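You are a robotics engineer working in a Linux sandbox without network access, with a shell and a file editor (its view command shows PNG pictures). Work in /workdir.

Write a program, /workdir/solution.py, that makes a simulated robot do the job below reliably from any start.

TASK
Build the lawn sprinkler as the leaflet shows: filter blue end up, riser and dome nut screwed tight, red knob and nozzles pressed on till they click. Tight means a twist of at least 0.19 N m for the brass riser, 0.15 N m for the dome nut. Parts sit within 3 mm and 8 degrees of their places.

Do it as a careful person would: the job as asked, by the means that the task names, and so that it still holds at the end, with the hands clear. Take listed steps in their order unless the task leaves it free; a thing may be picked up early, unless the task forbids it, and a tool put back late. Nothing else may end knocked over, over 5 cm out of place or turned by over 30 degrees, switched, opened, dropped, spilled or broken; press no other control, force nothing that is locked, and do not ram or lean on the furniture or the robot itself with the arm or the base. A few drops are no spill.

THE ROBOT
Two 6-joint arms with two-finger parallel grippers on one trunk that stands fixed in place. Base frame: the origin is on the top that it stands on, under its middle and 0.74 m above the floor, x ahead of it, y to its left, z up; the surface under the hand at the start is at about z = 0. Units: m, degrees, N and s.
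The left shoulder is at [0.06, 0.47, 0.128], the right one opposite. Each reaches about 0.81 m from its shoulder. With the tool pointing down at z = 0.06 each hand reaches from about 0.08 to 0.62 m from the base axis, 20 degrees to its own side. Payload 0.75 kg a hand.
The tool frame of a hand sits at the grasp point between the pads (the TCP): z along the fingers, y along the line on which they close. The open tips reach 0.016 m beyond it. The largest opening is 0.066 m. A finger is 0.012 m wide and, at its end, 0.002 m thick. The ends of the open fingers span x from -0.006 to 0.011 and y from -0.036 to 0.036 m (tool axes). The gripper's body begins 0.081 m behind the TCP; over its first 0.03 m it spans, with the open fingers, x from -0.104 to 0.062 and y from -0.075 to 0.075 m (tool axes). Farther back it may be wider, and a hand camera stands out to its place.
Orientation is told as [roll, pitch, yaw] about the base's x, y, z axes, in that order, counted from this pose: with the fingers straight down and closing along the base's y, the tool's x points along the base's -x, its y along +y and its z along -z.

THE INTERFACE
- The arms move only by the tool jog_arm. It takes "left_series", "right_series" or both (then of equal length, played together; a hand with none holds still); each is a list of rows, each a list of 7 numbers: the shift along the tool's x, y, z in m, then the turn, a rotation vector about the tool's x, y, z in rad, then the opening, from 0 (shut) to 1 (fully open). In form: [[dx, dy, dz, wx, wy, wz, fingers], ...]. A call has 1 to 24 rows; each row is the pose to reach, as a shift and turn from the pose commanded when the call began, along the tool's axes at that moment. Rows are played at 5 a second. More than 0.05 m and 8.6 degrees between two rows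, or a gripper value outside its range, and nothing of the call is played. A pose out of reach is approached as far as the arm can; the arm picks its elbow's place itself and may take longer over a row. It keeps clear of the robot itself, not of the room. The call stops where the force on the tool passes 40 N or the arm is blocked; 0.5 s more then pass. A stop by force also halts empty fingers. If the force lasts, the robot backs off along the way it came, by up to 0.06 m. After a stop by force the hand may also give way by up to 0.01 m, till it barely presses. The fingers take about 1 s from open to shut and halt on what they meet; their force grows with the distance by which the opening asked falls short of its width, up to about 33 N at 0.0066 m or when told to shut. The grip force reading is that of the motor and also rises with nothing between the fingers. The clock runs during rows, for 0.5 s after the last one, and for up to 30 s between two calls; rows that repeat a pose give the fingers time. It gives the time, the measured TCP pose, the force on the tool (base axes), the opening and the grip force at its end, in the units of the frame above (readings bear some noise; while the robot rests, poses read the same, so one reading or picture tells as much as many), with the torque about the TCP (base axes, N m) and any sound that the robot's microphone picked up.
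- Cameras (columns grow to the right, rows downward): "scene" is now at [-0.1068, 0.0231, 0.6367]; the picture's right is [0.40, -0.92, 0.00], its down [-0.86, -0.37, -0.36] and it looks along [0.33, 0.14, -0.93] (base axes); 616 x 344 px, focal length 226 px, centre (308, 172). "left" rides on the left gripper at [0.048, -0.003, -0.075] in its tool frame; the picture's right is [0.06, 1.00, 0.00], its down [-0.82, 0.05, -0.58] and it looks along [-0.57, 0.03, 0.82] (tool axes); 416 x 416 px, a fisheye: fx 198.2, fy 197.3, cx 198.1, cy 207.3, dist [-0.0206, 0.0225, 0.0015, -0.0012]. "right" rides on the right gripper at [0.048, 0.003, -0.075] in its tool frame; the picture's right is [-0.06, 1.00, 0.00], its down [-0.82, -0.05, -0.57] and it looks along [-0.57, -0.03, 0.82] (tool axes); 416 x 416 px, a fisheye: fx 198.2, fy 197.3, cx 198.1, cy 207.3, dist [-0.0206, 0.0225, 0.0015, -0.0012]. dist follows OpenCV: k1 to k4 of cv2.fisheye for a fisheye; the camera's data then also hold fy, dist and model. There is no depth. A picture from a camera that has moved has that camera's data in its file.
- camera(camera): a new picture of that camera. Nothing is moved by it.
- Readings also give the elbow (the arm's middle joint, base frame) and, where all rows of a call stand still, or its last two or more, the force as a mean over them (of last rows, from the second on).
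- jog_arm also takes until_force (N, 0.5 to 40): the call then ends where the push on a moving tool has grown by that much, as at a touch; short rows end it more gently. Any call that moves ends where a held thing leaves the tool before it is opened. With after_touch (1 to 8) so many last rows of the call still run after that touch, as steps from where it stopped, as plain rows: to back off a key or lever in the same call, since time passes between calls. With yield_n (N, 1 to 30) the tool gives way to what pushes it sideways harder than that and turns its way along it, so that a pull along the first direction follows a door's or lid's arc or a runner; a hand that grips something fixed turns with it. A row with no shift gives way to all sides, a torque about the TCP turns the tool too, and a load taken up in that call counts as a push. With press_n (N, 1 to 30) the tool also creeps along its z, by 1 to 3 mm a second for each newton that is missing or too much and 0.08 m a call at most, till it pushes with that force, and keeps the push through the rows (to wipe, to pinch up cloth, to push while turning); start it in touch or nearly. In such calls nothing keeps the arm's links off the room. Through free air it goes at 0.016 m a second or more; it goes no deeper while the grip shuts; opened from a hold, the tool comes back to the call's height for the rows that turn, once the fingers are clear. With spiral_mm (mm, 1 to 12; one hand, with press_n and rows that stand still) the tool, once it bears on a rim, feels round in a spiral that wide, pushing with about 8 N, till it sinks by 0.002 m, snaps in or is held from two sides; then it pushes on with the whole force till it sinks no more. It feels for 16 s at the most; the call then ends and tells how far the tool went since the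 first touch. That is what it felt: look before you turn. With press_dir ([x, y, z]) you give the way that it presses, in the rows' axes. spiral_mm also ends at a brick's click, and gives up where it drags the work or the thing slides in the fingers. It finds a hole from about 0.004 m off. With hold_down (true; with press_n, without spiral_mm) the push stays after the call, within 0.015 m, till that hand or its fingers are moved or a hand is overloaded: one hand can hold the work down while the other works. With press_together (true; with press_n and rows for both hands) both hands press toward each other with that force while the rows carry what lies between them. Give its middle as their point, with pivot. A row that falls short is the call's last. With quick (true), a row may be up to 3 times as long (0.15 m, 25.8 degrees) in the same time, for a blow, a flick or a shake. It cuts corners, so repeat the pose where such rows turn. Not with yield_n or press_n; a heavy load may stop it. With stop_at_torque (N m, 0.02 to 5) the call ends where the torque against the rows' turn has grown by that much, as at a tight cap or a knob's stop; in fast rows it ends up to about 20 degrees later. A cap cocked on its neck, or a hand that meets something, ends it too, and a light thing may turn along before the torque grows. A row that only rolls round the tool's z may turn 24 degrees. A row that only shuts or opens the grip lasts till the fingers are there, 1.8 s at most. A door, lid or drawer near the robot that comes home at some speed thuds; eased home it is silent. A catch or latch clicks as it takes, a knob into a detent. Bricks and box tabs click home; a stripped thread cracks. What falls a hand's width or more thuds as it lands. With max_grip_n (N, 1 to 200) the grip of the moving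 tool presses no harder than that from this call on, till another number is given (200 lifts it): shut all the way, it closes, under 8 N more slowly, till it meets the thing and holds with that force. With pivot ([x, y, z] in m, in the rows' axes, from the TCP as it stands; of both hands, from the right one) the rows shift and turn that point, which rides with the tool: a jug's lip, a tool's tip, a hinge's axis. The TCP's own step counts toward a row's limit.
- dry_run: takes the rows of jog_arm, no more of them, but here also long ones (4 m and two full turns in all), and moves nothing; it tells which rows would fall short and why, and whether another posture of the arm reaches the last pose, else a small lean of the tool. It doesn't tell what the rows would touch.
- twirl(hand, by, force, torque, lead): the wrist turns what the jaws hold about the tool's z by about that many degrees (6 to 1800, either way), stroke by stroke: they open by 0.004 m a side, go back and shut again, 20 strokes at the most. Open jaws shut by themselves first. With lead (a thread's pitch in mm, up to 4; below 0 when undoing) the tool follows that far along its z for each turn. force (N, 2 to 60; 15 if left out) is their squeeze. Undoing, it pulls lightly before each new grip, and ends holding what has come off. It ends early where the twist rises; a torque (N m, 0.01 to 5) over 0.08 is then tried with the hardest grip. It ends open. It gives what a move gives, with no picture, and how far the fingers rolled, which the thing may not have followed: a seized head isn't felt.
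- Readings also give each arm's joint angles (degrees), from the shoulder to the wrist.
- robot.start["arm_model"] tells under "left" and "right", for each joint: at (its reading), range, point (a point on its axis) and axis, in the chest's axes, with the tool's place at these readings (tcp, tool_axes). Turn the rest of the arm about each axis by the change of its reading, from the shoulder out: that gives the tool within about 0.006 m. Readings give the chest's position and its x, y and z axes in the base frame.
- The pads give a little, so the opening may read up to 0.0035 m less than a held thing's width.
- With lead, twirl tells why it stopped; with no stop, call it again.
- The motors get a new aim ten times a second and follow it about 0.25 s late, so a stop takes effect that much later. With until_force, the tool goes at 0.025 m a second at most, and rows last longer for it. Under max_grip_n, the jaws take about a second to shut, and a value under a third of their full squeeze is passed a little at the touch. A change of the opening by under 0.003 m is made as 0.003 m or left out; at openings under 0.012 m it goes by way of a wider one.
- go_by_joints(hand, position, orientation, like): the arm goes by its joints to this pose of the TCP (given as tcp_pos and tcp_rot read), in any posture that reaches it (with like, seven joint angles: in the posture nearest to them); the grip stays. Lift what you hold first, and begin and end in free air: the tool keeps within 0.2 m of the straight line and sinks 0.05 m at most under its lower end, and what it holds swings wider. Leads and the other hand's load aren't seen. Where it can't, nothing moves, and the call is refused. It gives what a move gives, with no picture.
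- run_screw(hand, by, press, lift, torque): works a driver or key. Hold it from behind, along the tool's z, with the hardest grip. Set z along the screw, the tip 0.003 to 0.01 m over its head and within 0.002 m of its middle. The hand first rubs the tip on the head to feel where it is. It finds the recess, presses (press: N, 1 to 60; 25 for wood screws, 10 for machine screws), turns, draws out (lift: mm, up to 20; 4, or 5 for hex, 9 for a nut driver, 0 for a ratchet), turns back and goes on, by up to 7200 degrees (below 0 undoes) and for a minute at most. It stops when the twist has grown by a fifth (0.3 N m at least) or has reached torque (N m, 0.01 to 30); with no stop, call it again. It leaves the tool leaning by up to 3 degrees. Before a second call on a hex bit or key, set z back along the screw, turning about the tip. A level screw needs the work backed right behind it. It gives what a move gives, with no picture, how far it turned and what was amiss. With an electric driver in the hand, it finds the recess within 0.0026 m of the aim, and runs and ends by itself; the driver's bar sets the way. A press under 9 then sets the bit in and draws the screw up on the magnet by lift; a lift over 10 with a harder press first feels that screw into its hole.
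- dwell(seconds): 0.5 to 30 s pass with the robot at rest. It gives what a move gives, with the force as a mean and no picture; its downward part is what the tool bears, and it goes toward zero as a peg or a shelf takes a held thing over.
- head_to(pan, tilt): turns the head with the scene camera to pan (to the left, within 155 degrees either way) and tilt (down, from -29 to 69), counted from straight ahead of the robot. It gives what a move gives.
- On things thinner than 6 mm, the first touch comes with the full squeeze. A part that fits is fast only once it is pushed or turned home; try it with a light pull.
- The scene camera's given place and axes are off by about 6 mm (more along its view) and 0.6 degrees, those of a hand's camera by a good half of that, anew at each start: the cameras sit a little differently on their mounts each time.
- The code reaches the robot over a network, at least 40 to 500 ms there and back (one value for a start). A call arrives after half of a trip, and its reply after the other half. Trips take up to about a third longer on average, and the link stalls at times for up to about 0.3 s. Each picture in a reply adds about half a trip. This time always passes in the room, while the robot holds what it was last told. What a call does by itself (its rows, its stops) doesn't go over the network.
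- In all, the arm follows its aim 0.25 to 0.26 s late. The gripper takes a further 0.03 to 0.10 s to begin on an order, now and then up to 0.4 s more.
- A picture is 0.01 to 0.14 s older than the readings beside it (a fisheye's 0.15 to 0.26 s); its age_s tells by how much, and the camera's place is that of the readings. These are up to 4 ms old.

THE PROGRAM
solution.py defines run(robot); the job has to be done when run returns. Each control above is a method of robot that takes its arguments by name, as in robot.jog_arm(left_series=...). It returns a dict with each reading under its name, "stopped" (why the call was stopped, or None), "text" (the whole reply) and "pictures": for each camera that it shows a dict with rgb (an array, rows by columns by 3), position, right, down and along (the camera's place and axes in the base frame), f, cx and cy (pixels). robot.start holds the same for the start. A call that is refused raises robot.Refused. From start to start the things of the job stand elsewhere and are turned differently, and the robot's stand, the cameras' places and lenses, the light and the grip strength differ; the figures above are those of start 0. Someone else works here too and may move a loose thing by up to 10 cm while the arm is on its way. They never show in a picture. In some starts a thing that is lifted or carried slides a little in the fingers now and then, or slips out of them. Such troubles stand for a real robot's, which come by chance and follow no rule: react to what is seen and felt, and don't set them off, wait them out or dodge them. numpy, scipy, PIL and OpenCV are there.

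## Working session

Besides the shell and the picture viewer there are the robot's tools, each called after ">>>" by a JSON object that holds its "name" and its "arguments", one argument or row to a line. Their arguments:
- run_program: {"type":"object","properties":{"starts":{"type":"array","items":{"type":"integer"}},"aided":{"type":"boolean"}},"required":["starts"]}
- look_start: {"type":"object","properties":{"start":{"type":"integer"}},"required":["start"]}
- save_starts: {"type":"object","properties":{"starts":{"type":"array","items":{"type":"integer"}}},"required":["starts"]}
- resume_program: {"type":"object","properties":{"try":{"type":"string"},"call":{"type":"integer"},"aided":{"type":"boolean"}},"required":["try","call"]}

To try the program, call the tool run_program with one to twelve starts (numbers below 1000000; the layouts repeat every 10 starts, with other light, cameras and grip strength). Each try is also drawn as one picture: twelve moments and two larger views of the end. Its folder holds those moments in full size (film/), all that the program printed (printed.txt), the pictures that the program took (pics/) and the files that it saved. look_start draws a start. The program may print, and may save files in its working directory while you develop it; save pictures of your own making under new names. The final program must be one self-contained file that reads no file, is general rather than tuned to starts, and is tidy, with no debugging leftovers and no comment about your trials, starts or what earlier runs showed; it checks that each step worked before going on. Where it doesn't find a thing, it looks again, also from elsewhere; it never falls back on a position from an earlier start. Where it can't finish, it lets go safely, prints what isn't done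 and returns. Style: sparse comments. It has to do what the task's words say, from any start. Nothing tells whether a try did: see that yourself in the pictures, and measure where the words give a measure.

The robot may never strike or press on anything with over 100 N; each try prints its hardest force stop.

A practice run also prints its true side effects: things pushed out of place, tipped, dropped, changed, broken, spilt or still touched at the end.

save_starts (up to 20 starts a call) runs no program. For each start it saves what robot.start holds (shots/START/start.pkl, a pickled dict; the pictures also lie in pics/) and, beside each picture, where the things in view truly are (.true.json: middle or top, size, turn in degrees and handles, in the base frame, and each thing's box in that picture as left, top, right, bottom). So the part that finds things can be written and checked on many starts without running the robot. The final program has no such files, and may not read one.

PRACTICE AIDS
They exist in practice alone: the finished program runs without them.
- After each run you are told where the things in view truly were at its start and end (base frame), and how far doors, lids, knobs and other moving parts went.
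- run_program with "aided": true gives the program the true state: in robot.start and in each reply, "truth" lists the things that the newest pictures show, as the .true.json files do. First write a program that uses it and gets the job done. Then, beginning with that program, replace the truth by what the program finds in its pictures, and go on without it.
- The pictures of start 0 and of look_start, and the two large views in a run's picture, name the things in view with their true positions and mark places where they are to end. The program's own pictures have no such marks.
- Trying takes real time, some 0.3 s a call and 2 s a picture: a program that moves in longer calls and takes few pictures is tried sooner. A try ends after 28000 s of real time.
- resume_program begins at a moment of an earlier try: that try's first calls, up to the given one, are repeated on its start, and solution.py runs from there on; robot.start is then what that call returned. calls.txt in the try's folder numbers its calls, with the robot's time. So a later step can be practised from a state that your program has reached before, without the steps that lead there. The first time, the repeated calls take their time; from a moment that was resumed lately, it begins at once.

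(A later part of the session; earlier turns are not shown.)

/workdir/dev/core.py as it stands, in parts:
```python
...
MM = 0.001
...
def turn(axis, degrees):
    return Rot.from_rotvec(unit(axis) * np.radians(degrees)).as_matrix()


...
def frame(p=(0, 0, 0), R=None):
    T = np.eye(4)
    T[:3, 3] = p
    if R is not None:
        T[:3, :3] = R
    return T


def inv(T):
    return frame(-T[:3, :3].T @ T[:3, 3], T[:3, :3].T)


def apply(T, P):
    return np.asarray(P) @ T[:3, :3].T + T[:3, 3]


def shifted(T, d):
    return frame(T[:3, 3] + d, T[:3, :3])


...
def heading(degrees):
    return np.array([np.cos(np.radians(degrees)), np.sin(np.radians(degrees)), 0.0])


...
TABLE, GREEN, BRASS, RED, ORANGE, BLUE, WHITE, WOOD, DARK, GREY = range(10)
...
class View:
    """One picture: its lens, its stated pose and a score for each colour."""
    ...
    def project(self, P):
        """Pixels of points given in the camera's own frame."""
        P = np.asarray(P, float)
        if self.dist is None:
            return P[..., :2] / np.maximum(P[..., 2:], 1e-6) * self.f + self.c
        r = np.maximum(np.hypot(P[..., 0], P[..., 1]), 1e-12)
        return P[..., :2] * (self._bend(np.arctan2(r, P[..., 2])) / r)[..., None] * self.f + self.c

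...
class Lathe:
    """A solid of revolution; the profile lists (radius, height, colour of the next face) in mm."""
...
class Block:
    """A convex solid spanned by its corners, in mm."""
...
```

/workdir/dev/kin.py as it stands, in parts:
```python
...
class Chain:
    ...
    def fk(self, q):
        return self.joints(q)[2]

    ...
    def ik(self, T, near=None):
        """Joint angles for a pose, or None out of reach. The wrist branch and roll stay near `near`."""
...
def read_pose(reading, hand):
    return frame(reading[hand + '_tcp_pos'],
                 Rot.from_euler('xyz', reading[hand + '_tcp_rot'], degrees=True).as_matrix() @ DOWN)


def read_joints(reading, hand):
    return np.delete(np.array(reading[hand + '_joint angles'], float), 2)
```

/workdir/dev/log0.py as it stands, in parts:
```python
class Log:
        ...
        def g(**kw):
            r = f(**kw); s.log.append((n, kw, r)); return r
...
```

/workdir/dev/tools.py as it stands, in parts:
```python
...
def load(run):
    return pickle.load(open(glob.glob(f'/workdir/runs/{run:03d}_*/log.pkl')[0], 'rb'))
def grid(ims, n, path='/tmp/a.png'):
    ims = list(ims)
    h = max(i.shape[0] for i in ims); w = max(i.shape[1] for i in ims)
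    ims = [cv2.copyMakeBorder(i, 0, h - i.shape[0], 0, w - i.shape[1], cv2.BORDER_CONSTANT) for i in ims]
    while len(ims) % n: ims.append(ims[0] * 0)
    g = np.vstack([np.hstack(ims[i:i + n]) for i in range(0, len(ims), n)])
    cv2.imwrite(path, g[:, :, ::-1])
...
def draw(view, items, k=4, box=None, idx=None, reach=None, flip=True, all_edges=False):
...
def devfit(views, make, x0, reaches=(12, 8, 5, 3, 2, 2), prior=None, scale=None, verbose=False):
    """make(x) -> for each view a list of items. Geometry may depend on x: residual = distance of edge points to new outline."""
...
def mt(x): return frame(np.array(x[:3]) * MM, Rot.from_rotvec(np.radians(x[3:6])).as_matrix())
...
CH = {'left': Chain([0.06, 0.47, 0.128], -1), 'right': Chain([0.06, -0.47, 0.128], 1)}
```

```bash
cd /workdir; cat > /tmp/t.py <<'EOF'
import sys; sys.path.insert(0,'dev')
from tools import *
L=load(8)
CAL={'left':([-0.61,0.05,-0.39,3.25,-0.91,1.13],[6.79,-2.16,-3.74,0.18,-0.06,-0.03],[0.4,-5.6,0]),'right':([-0.98,-0.16,0.41,1.38,0.95,-0.37],[-4.05,1.93,3.33,0.23,-0.25,-0.01],[-1.5,0,0])}
D,F=pickle.load(open('/tmp/D7b.pkl','rb'))
M0={}
for h in CH:
    M=[inv(CH[h].fk(d['q']))@d['v'].pose for d in D if d['h']==h]; M0[h]=frame(np.mean([m[:3,3] for m in M],0),Rot.from_matrix([m[:3,:3] for m in M]).mean().as_matrix())
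def cam(h,q): return shifted(CH[h].fk(q+CAL[h][0])@mt(CAL[h][1])@M0[h],-np.array(CAL[h][2])*MM)
V=[]
for i,(n,kw,r) in enumerate(L):
    if n=='camera':
        h=kw['camera']; rd=L[i-2][2]; q=CH[h].ik(read_pose(rd,h),read_joints(rd,h)); v=View(r['pictures'][h]); v.pose=cam(h,q); v.tag=L[i-1][1]['tag']; V.append(v)
for d in D:
    v=d['v']; v.pose=cam(d['h'],d['q']); v.tag='far'; V.append(v)
for v in V: v.colour=v.colour.astype(np.float16)
pickle.dump([v for v in V if v.tag not in ('far','finger','hand')]+[v for v in V if v.tag=='far'][::2],open('/tmp/V17.pkl','wb'))
EOF
python3 /tmp/t.py
cat > /tmp/t2.py <<'EOF'
import sys; sys.path.insert(0,'dev')
from tools import *
V=pickle.load(open('/tmp/V17.pkl','rb'))
for v in V: v.colour=v.colour.astype(np.float32)
T=lambda t:[v for v in V if v.tag==t]
ims=[]
def go(name,views,model,g0,poses,pr=1.5,half=45,k=5,gp=2,ppr=None):
    n=len(g0)
    def make(x):
        m=model(x[:n]); return [[(m,inv(v.pose)@P@mt(x[n+6*i:n+6*i+6]))] for i,(v,P) in enumerate(zip(views,poses))]
    x0=np.r_[g0,np.zeros(6*len(views))]
    ppr=ppr or [pr,pr,0.4,.2,.2,3]
    x,s,e=devfit(views,make,x0,reaches=(8,5,3),prior=[0.01]*n+ppr*len(views))
    x,s,e=devfit(views,make,x,reaches=(3,3,2,2),prior=list(np.ones(n)*gp)+ppr*len(views))
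    print(name,x[:n],s[:n],round(e,2),x[n:])
    for v,it in zip(views,make(x)):
        c=v.project(apply(it[0][1],[0,0,0.01])).astype(int); ims.append(draw(v,it,k,(c[0]-half,c[1]-half,c[0]+half,c[1]+half)))
go('knob',T('knob'),lambda g:[Lathe([(0,0,RED),(g[0],0,RED),(g[0],g[1],RED),(g[2],g[3],RED),(0,g[3],RED)])],[15,14,13,16],[frame([.299,-.384,0])])
go('nut',T('nut'),lambda g:[Lathe([(0,0,BRASS),(g[0],0,BRASS),(g[0],g[1],BRASS),(g[2],18,BRASS),(g[3],21.5,BRASS),(0,g[4],BRASS)])],[14,12,11.5,7,23],[frame([.252,-.472,0])])
def lying(p,yaw,L): return frame(p,turn(Z,yaw)@turn(X,90))@frame([0,0,-L/2])
noz=lambda g:[Lathe([(0,0,ORANGE),(g[0],0,ORANGE),(g[0],g[1],ORANGE),(g[2],g[3],ORANGE),(0,g[3],ORANGE)])]
go('noz',T('nozzle'),noz,[8,15,4.5,21],[lying([.219,.138,.008],-140+90,.021)]*2+[lying([.203,.298,.008],24+90,.021)],ppr=[2,.4,2,.2,6,.2],half=30,k=7)
go('filter',T('filter'),lambda g:[Lathe([(0,0,GREY),(6.5,0,GREY),(g[0],g[1],BLUE),(g[0],g[2],BLUE),(0,g[2],BLUE)])],[6.5,24,36],[frame([.163,-.352,0])])
go('bush',T('bush')+T('filter'),lambda g:[Lathe([(g[1],0,WHITE),(g[0],0,WHITE),(g[0],8,WHITE),(g[1],8,DARK),(g[1],0,DARK)]),Block([(x,y,z) for x in(-40,40) for y in (-40,40) for z in(-10,-9)],WOOD,False)],[12,5.5],[frame([.225,-.335,0.014])]+[frame([.225,-.335,0.014])])
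def rotor(g):
    hr,hh,ri,R,az,ar,cr,c0,c1,pr,ph=g
    out=[Lathe([(0,0,BRASS),(hr,0,BRASS),(hr,hh,BRASS),(ri,hh,DARK),(ri,1,DARK),(0,1,DARK)])]
    for a in (0,120,240):
        e=heading(a)
        out.append(Lathe([(ar,10,BRASS),(ar,R-4,BRASS)],(0,0,az),e))
        out.append(Lathe([(0,az,BRASS),(ar,az,BRASS),(ar,c0,BRASS),(cr,c0,BRASS),(cr,c1,BRASS),(pr,c1,BRASS),(pr,ph,BRASS),(0,ph,BRASS)],e*R))
    return out
hub=np.array([.068,.188,0])-0.0175*heading(74)
go('rotor',T('rotor'),rotor,[15,26,5,70,5,3.5,7,19,23,3,32],[frame(hub,turn(Z,74))]*2,half=100,k=3)
grid(ims[:8],4); grid(ims[8:],2,'/tmp/b.png')
EOF
python3 /tmp/t2.py
```

```text
knob [14.84 14.41 13.91 15.48] [0.13 0.28 0.4  0.35] 0.13 [-2.47 -3.7   0.03 -0.04 -0.06 -0.01]
nut [14.36 11.74 11.24  7.   23.  ] [0.14 0.47 0.17 2.   2.  ] 0.23 [-4.09 -0.5   0.11  0.   -0.01 -0.01]
noz [ 7.57 17.12  6.27 20.58] [0.07 0.59 0.18 0.21] 0.37 [ 0.97 -0.74 -2.94  0.05  0.52 -0.    0.14 -0.1   0.64  0.01  1.29 -0.    0.05  0.22  5.52 -0.03  3.37  0.  ]
filter [ 6.2  23.86 35.02] [0.12 0.64 0.53] 0.11 [ 0.16 -0.16 -0.26  0.03  0.01 -0.  ]
bush [11.93  5.4 ] [0.11 0.06] 0.1 [-1.5  -1.12 -0.19 -0.03 -0.02 -0.   -2.23 -1.39 -0.13  0.01  0.   -0.  ]
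rotor [15.16 26.    5.   69.43  2.    3.76  7.72 20.02 23.51  3.04 31.21] [1.3  2.   2.   0.92 0.86 0.13 0.14 0.83 0.76 0.22 0.69] 0.32 [ 1.44  3.21 -0.08 -0.03 -0.02 -5.64  2.2   2.28  0.1  -0.06  0.02 -5.91]
```

View /tmp/a.png

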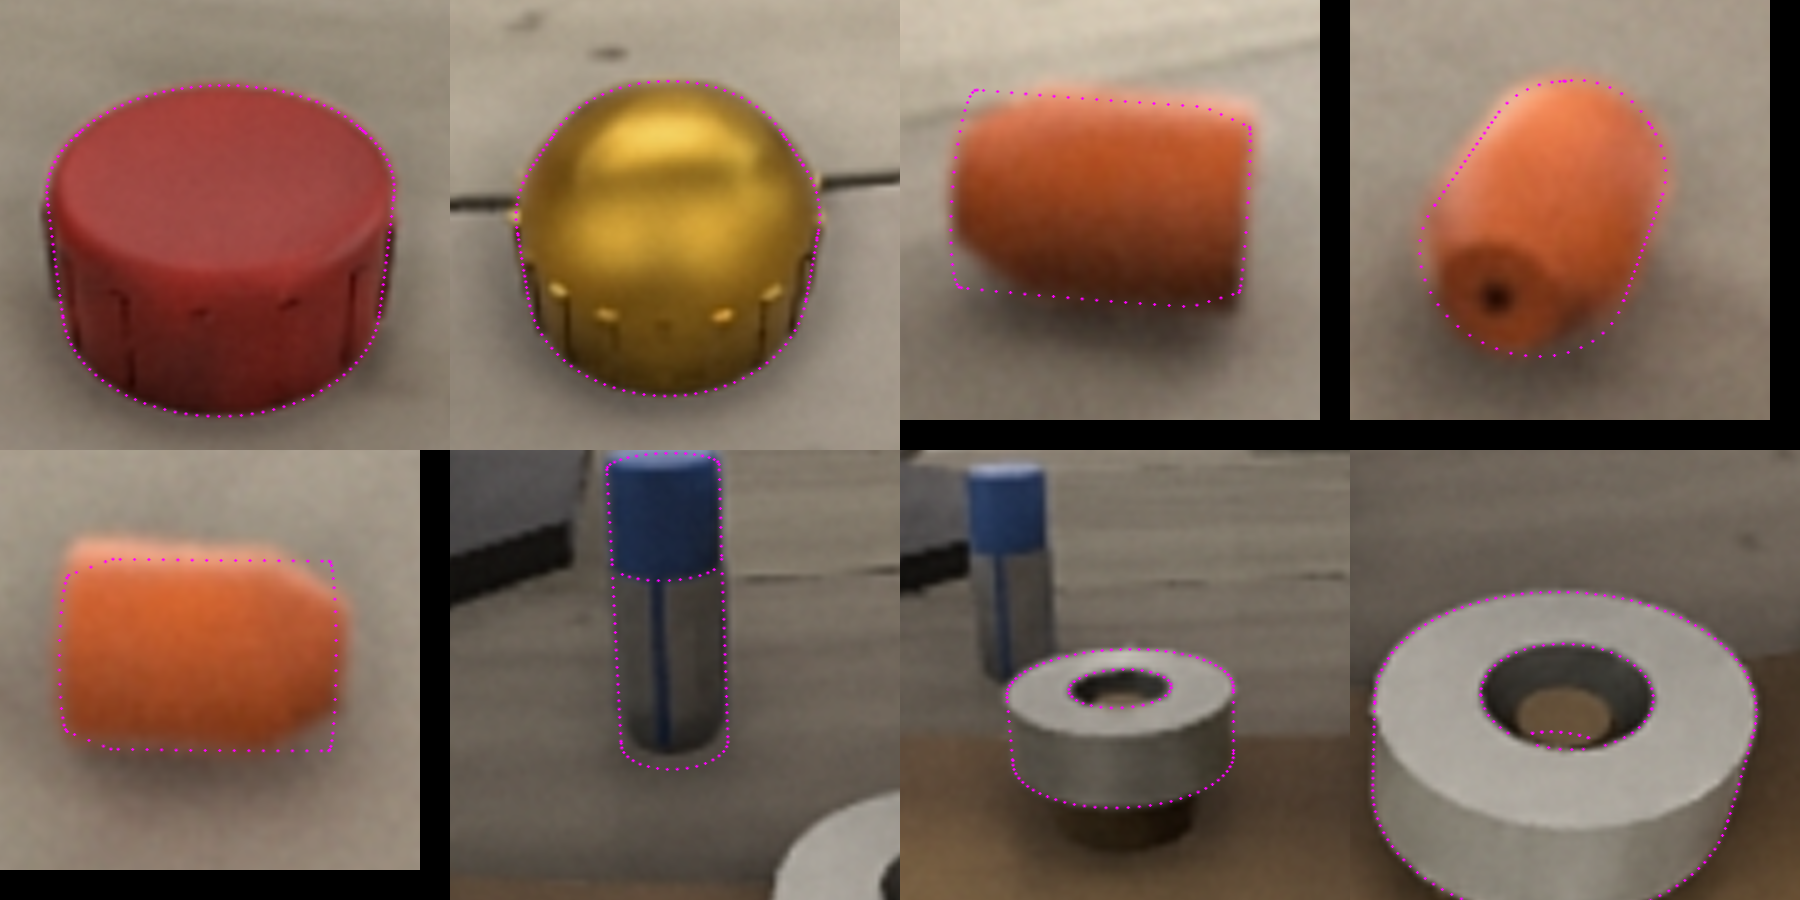

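View /tmp/b.png

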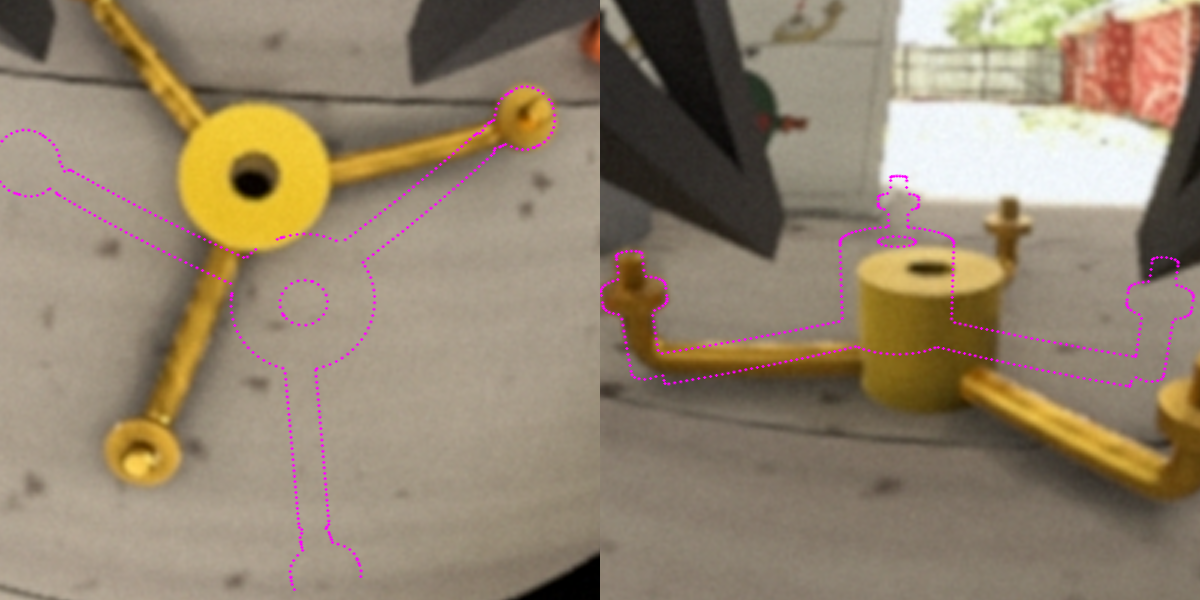

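```bash
cd /workdir; ls -la . dev runs; cat dev/core.py
```

```text
.:
total 52
drwxr-xr-x  7 agent agent  4096 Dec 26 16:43 .
drwxr-xr-x 22 root  root   4096 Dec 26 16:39 ..
drwxr-xr-x  2 agent agent  4096 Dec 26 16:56 dev
drwxr-xr-x  2 agent agent  4096 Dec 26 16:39 pics
drwxr-xr-x  7 agent agent  4096 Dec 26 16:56 runs
drwxr-xr-x 37 agent agent  4096 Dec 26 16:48 shots
-rw-r--r--  1 agent agent 20496 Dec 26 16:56 solution.py
drwxr-xr-x  3 agent agent  4096 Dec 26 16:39 start0

dev:
total 64
drwxr-xr-x 2 agent agent  4096 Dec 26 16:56 .
drwxr-xr-x 7 agent agent  4096 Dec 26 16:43 ..
-rw-r--r-- 1 agent agent  1249 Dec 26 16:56 arm0.py
-rw-r--r-- 1 agent agent  1456 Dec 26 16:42 base0.py
-rw-r--r-- 1 agent agent 13930 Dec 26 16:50 core.py
-rw-r--r-- 1 agent agent   612 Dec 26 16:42 e1.py
-rw-r--r-- 1 agent agent  1405 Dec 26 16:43 e2.py
-rw-r--r-- 1 agent agent  1198 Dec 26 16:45 e3.py
-rw-r--r-- 1 agent agent  2012 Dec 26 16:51 e4.py
-rw-r--r-- 1 agent agent  2093 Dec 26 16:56 e5.py
-rw-r--r-- 1 agent agent  2809 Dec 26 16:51 kin.py
-rw-r--r-- 1 agent agent   415 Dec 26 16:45 log0.py
-rw-r--r-- 1 agent agent  4081 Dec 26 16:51 tools.py

runs:
total 28
drwxr-xr-x 7 agent agent 4096 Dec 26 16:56 .
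drwxr-xr-x 7 agent agent 4096 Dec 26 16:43 ..
drwxr-xr-x 4 agent agent 4096 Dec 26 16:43 003_start16
drwxr-xr-x 4 agent agent 4096 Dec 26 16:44 004_start16
drwxr-xr-x 4 agent agent 4096 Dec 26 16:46 005_start16
drwxr-xr-x 4 agent agent 4096 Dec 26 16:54 007_start17
drwxr-xr-x 4 agent agent 4096 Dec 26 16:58 008_start17
import numpy as np
import cv2
from scipy.spatial import ConvexHull
from scipy.spatial.transform import Rotation as Rot

X, Y, Z = np.eye(3)
DOWN = np.diag([-1.0, 1.0, -1.0])
MM = 0.001


# ---------------------------------------------------------------- geometry

def unit(v):
    v = np.asarray(v, float)
    return v / np.maximum(np.linalg.norm(v, axis=-1, keepdims=True), 1e-12)


def turn(axis, degrees):
    return Rot.from_rotvec(unit(axis) * np.radians(degrees)).as_matrix()


def rotvec(R):
    return Rot.from_matrix(R).as_rotvec()


def frame(p=(0, 0, 0), R=None):
    T = np.eye(4)
    T[:3, 3] = p
    if R is not None:
        T[:3, :3] = R
    return T


def inv(T):
    return frame(-T[:3, :3].T @ T[:3, 3], T[:3, :3].T)


def apply(T, P):
    return np.asarray(P) @ T[:3, :3].T + T[:3, 3]


def shifted(T, d):
    return frame(T[:3, 3] + d, T[:3, :3])


def twist(x):
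    return frame(x[:3], Rot.from_rotvec(x[3:]).as_matrix())


def angle(a, b):
    return float(np.degrees(np.arccos(np.clip(unit(a) @ unit(b), -1, 1))))


def align(a, b):
    n = np.cross(a, b)
    if np.linalg.norm(n) < 1e-9:
        return np.eye(3) if np.dot(a, b) > 0 else turn(np.cross(a, [0.3, 0.5, 0.81]), 180)
    return turn(n, angle(a, b))


def heading(degrees):
    return np.array([np.cos(np.radians(degrees)), np.sin(np.radians(degrees)), 0.0])


def bearing(v):
    return float(np.degrees(np.arctan2(v[1], v[0])))


def wrap(degrees, period=360.0):
    return (degrees + period / 2) % period - period / 2


# ---------------------------------------------------------------- pictures

TABLE, GREEN, BRASS, RED, ORANGE, BLUE, WHITE, WOOD, DARK, GREY = range(10)


def ramp(v, lo, hi):
    return np.clip((v - lo) / (hi - lo), 0, 1)


class View:
    """One picture: its lens, its stated pose and a score for each colour."""

    def __init__(self, pic):
        self.pose = frame(pic['position'], Rot.from_matrix(np.column_stack(
            [pic['right'], pic['down'], pic['along']])).as_matrix())
        self.f = np.array([pic['f'], pic.get('fy', pic['f'])], float)
        self.c = np.array([pic['cx'], pic['cy']], float) - 0.5
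        self.dist = np.array(pic['dist'], float) if pic.get('model') == 'fisheye' else None
        self.raw = np.asarray(pic['rgb'])
        self.size = np.array(self.raw.shape[1::-1])
        self.rgb = self._balanced(self.raw.astype(np.float32))
        self.colour = self._scores(cv2.GaussianBlur(self.rgb, (0, 0), 0.6))

    @staticmethod
    def _balanced(rgb):
        px = rgb[::2, ::2].reshape(-1, 3) + 4
        px = px[(px.min(1) > 55) & (px.max(1) < 252)]
        if len(px) < 100:
            return rgb
        chroma = np.log(px[:, [0, 2]] / px[:, [1]])
        mode = np.array([0.08, -0.12])
        for reach in (0.3, 0.2, 0.12, 0.12):
            near = np.linalg.norm(chroma - mode, axis=1) < reach
            if near.sum() > 50:
                mode = np.median(chroma[near], axis=0)
        return rgb * np.exp([0.07 - mode[0], 0, -0.1 - mode[1]]).astype(np.float32)

    @staticmethod
    def _scores(rgb):
        r, g, b = np.moveaxis(np.log(rgb + 8), 2, 0)
        rg, gb, top = r - g - 0.07, g - b - 0.1, rgb.max(2)
        hue = np.degrees(np.arctan2(gb, rg))
        sat = np.hypot(rg, gb)
        s = np.zeros(rgb.shape[:2] + (10,), np.float32)
        s[..., GREEN] = ramp(-rg, 0.08, 0.3) * ramp(gb, -0.2, -0.05)
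        s[..., BLUE] = ramp(-gb, 0.15, 0.45) * ramp(-rg, 0.0, 0.2)
        s[..., BRASS] = ramp(gb, 0.18, 0.6) * ramp(hue, 48, 62) * ramp(-hue, -112, -100)
        s[..., RED] = ramp(rg, 0.25, 0.7) * ramp(-hue, -22, -10) * ramp(hue, -50, -30)
        s[..., ORANGE] = ramp(rg, 0.15, 0.5) * ramp(hue, 8, 18) * ramp(-hue, -60, -48)
        s[..., WOOD] = ramp(sat, 0.12, 0.3) * ramp(-sat, -0.9, -0.6) * ramp(hue, 25, 40) * ramp(-hue, -85, -70)
        plain = ramp(-sat, -0.32, -0.14)
        level = np.median(top[(top > 60) & (sat < 0.2)]) if ((top > 60) & (sat < 0.2)).any() else 150
        s[..., DARK] = ramp(-top / level, -0.55, -0.35) * ramp(-sat, -0.55, -0.3)
        s[..., WHITE] = plain * ramp(top / level, 0.85, 1.35)
        s[..., TABLE] = s[..., GREY] = plain * (1 - s[..., DARK])
        return s

    def project(self, P):
        """Pixels of points given in the camera's own frame."""
        P = np.asarray(P, float)
        if self.dist is None:
            return P[..., :2] / np.maximum(P[..., 2:], 1e-6) * self.f + self.c
        r = np.maximum(np.hypot(P[..., 0], P[..., 1]), 1e-12)
        return P[..., :2] * (self._bend(np.arctan2(r, P[..., 2])) / r)[..., None] * self.f + self.c

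    def _bend(self, t):
        k, u = self.dist, t * t
        return t * (1 + u * (k[0] + u * (k[1] + u * (k[2] + u * k[3]))))

    def rays(self, px):
        q = (np.asarray(px, float) - self.c) / self.f
        if self.dist is None:
            return unit(np.concatenate([q, np.ones_like(q[..., :1])], -1))
        r = np.maximum(np.linalg.norm(q, axis=-1), 1e-12)
        t = np.minimum(r, 1.6)
        for _ in range(5):
            t = t * np.minimum(r, 1.6) / self._bend(t)
        return np.concatenate([q * (np.sin(t) / r)[..., None], np.cos(t)[..., None]], -1)

    def inside(self, px, margin=3):
        ok = np.all((px > margin) & (px < self.size - 1 - margin), -1)
        if self.dist is not None:
            ok &= np.linalg.norm(px - self.c, axis=-1) < 205 - margin
        return ok

    def sample(self, image, px):
        px = np.asarray(px, np.float32)
        x0 = np.clip(np.floor(px[..., 0]).astype(int), 0, self.size[0] - 2)
        y0 = np.clip(np.floor(px[..., 1]).astype(int), 0, self.size[1] - 2)
        a, b = np.clip(px[..., 0] - x0, 0, 1), np.clip(px[..., 1] - y0, 0, 1)
        if image.ndim == 3:
            a, b = a[..., None], b[..., None]
        return ((image[y0, x0] * (1 - a) + image[y0, x0 + 1] * a) * (1 - b)
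                + (image[y0 + 1, x0] * (1 - a) + image[y0 + 1, x0 + 1] * a) * b)


# ---------------------------------------------------------------- solids

class Lathe:
    """A solid of revolution; the profile lists (radius, height, colour of the next face) in mm."""

    def __init__(self, profile, at=(0, 0, 0), axis=Z, traced=True):
        self.T = frame(np.array(at, float) * MM, align(Z, axis))
        p = np.array([q[:2] for q in profile], float) * MM
        self.r0, self.z0, self.r1, self.z1 = p[:-1, 0], p[:-1, 1], p[1:, 0], p[1:, 1]
        self.colours = np.array([q[2] for q in profile[:-1]])
        self.rims = p[p[:, 0] > 0]
        self.traced = traced
        self.centre = np.array([0, 0, (p[:, 1].min() + p[:, 1].max()) / 2])
        self.reach = np.hypot(p[:, 0], p[:, 1] - self.centre[2]).max()

    def cast(self, o, d):
        dz = np.where(np.abs(d[:, 2:]) < 1e-9, 1e-9, d[:, 2:])
        flat = np.abs(self.z1 - self.z0) < 1e-7
        k = (self.r1 - self.r0) / np.where(flat, 1, self.z1 - self.z0)
        ro = self.r0 + k * (o[2] - self.z0)
        dd, od, oo = (d[:, :2] ** 2).sum(1, keepdims=True), d[:, :2] @ o[:2, None], o[:2] @ o[:2]
        a, b, c = dd - (k * dz) ** 2, od - ro * k * dz, oo - ro ** 2
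        a = np.where(np.abs(a) < 1e-12, 1e-12, a)
        disc = b * b - a * c
        root = np.sqrt(np.maximum(disc, 0))
        best = np.full(a.shape, np.inf)
        for t in ((-b - root) / a, (-b + root) / a):
            z = o[2] + t * dz
            ok = ~flat & (disc > 0) & (t > 0) & ((z - self.z0) * (z - self.z1) <= 0)
            best = np.where(ok, np.minimum(best, t), best)
        t = (self.z0 - o[2]) / dz
        r = np.sqrt(np.maximum(oo + 2 * t * od + t * t * dd, 0))
        best = np.where(flat & (t > 0) & ((r - self.r0) * (r - self.r1) <= 0), t, best)
        face = best.argmin(1)
        return best.min(1), self.colours[face]

    def contour(self, o, spacing):
        P, D = [], []
        for r, z in self.rims:
            a = np.linspace(0, 2 * np.pi, int(np.clip(2 * np.pi * r / spacing, 16, 150)), endpoint=False)
            P.append(np.column_stack([r * np.cos(a), r * np.sin(a), np.full(len(a), z)]))
            D.append(np.column_stack([-np.sin(a), np.cos(a), 0 * a]))
        for r0, z0, r1, z1 in zip(self.r0, self.z0, self.r1, self.z1):
            if abs(z1 - z0) < 1e-7:
                continue
            c = (r0 + (r1 - r0) / (z1 - z0) * (o[2] - z0)) / max(np.hypot(o[0], o[1]), 1e-9)
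            if abs(c) >= 1:
                continue
            n = int(max(1, round(np.hypot(r1 - r0, z1 - z0) / spacing)))
            s = (np.arange(n)[:, None] + 0.5) / n
            for a in np.arctan2(o[1], o[0]) + np.arccos(c) * np.array([1, -1]):
                e = np.array([np.cos(a), np.sin(a), 0])
                p0, p1 = r0 * e + z0 * Z, r1 * e + z1 * Z
                P.append(p0 + s * (p1 - p0))
                D.append(np.tile(unit(p1 - p0), (n, 1)))
        return np.vstack(P), np.vstack(D)


class Block:
    """A convex solid spanned by its corners, in mm."""

    def __init__(self, corners, colour, traced=True):
        pts = np.array(corners, float) * MM
        hull = ConvexHull(pts)
        self.T, self.colour, self.traced = np.eye(4), colour, traced
        self.planes = np.unique(hull.equations.round(7), axis=0)
        self.centre = pts.mean(0)
        self.reach = np.linalg.norm(pts - self.centre, axis=1).max()
        self.edges = []
        for i, (face, others) in enumerate(zip(hull.simplices, hull.neighbors)):
            for k, j in enumerate(others):
                if j > i and hull.equations[i, :3] @ hull.equations[j, :3] < 0.9999:
                    self.edges.append(pts[np.delete(face, k)])

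    def cast(self, o, d):
        slope = d @ self.planes[:, :3].T
        t = -(self.planes[:, :3] @ o + self.planes[:, 3]) / np.where(np.abs(slope) < 1e-12, 1e-12, slope)
        enter = np.where(slope < 0, t, -np.inf).max(1)
        leave = np.where(slope >= 0, t, np.inf).min(1)
        return np.where((enter < leave) & (enter > 0), enter, np.inf), np.full(len(d), self.colour)

    def contour(self, o, spacing):
        P, D = [], []
        for a, b in self.edges:
            n = int(np.clip(np.linalg.norm(b - a) / spacing, 1, 60))
            P.append(a + (np.arange(n)[:, None] + 0.5) / n * (b - a))
            D.append(np.tile(unit(b - a), (n, 1)))
        return np.vstack(P), np.vstack(D)


def cast(items, rays):
    """Depth, colour and item met by each ray; items are (solids, pose in the camera's frame)."""
    depth, colour, owner = np.full(len(rays), np.inf), np.full(len(rays), TABLE), np.full(len(rays), -1)
    for i, (solids, T) in enumerate(items):
        for solid in solids:
            A = T @ solid.T
            c = apply(A, solid.centre)
            near = np.flatnonzero(c @ c - np.maximum(rays @ c, 0) ** 2 < solid.reach ** 2)
            if len(near):
                t, col = solid.cast(inv(A)[:3, 3], rays[near] @ A[:3, :3])
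                hit = t < depth[near]
                depth[near[hit]], colour[near[hit]], owner[near[hit]] = t[hit], col[hit], i
    return depth, colour, owner


def outline(view, items, index, step=2.0):
    """Points of one item where the picture should change colour: place, normal and both colours."""
    solids, T = items[index]
    P, D = [], []
    for solid in solids:
        if solid.traced:
            A = T @ solid.T
            far = np.linalg.norm(apply(A, solid.centre))
            p, d = solid.contour(inv(A)[:3, 3], step * far / view.f[0])
            P.append(apply(A, p))
            D.append(d @ A[:3, :3].T)
    P, D = np.vstack(P), np.vstack(D)
    px = view.project(P)
    normal = unit(view.project(P + D * 1e-4) - px)[:, ::-1] * [1, -1]
    keep = view.inside(px) & (P[:, 2] > 0.005)
    P, px, normal = P[keep], px[keep], normal[keep]
    n = len(P)
    depth, colour, owner = (v.reshape(2, n) for v in cast(
        items, view.rays(np.vstack([px - 0.08 * normal, px + 0.08 * normal]))))
    far = np.linalg.norm(P, axis=1)
    keep = ((colour[0] != colour[1]) & (np.abs(depth.min(0) - far) < 0.025 * far)
            & (owner[depth.argmin(0), np.arange(n)] == index))
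    P, px, normal, colour = P[keep], px[keep], normal[keep], colour[:, keep]
    wider = cast(items, view.rays(np.vstack([px - 1.8 * normal, px + 1.8 * normal])))[1].reshape(2, -1)
    keep = (wider == colour).all(0)
    return P[keep], px[keep], normal[keep], colour[:, keep]


def find_edges(view, px, normal, colour, reach):
    """Offset along each normal to the best matching edge, and how good the match is."""
    pad = 4
    s = np.arange(-2 * reach - pad, 2 * reach + pad + 1) * 0.5
    line = px[:, None] + s[None, :, None] * normal[:, None]
    rgb = view.sample(view.rgb, line)
    scores = view.sample(view.colour, line)
    row = np.arange(len(px))
    a, b = scores[row, :, colour[0]], scores[row, :, colour[1]]
    n = len(s) - 2 * pad

    def at(v, k):
        return v[:, pad + k:pad + k + n]

    def before(v):
        return (at(v, -4) + at(v, -3)) / 2

    def after(v):
        return (at(v, 4) + at(v, 3)) / 2

    drop, rise = np.clip(before(a) - after(a), 0, 1), np.clip(after(b) - before(b), 0, 1)
    vague = np.isin(colour, (TABLE, GREY))
    match = np.where(vague[:1].T, rise * (0.4 + 0.6 * before(a)),
                     np.where(vague[1:].T, drop * (0.4 + 0.6 * after(b)), np.sqrt(drop * rise)))
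    hidden = np.maximum(before(scores[..., DARK]), after(scores[..., DARK]))
    match *= np.where((colour == DARK).any(0)[:, None], 1, 1 - 0.9 * hidden)
    slope = np.linalg.norm(at(rgb, 1) - at(rgb, -1), axis=2)
    merit = match * np.sqrt(slope) * (1 - 0.3 * (s[pad:-pad] / reach) ** 2)
    k = merit.argmax(1)
    window = rgb[row[:, None], k[:, None] + np.arange(2 * pad + 1)]
    lo, hi = window[:, :2].mean(1), window[:, -2:].mean(1)
    mix = np.einsum('nkc,nc->nk', window - lo[:, None], hi - lo) / (((hi - lo) ** 2).sum(1)[:, None] + 1e-6)
    offset = s[pad + k] - 0.5 * (np.clip(mix[:, 1:-1], -0.1, 1.1) - 0.5).sum(1)
    return offset, match[row, k]
```

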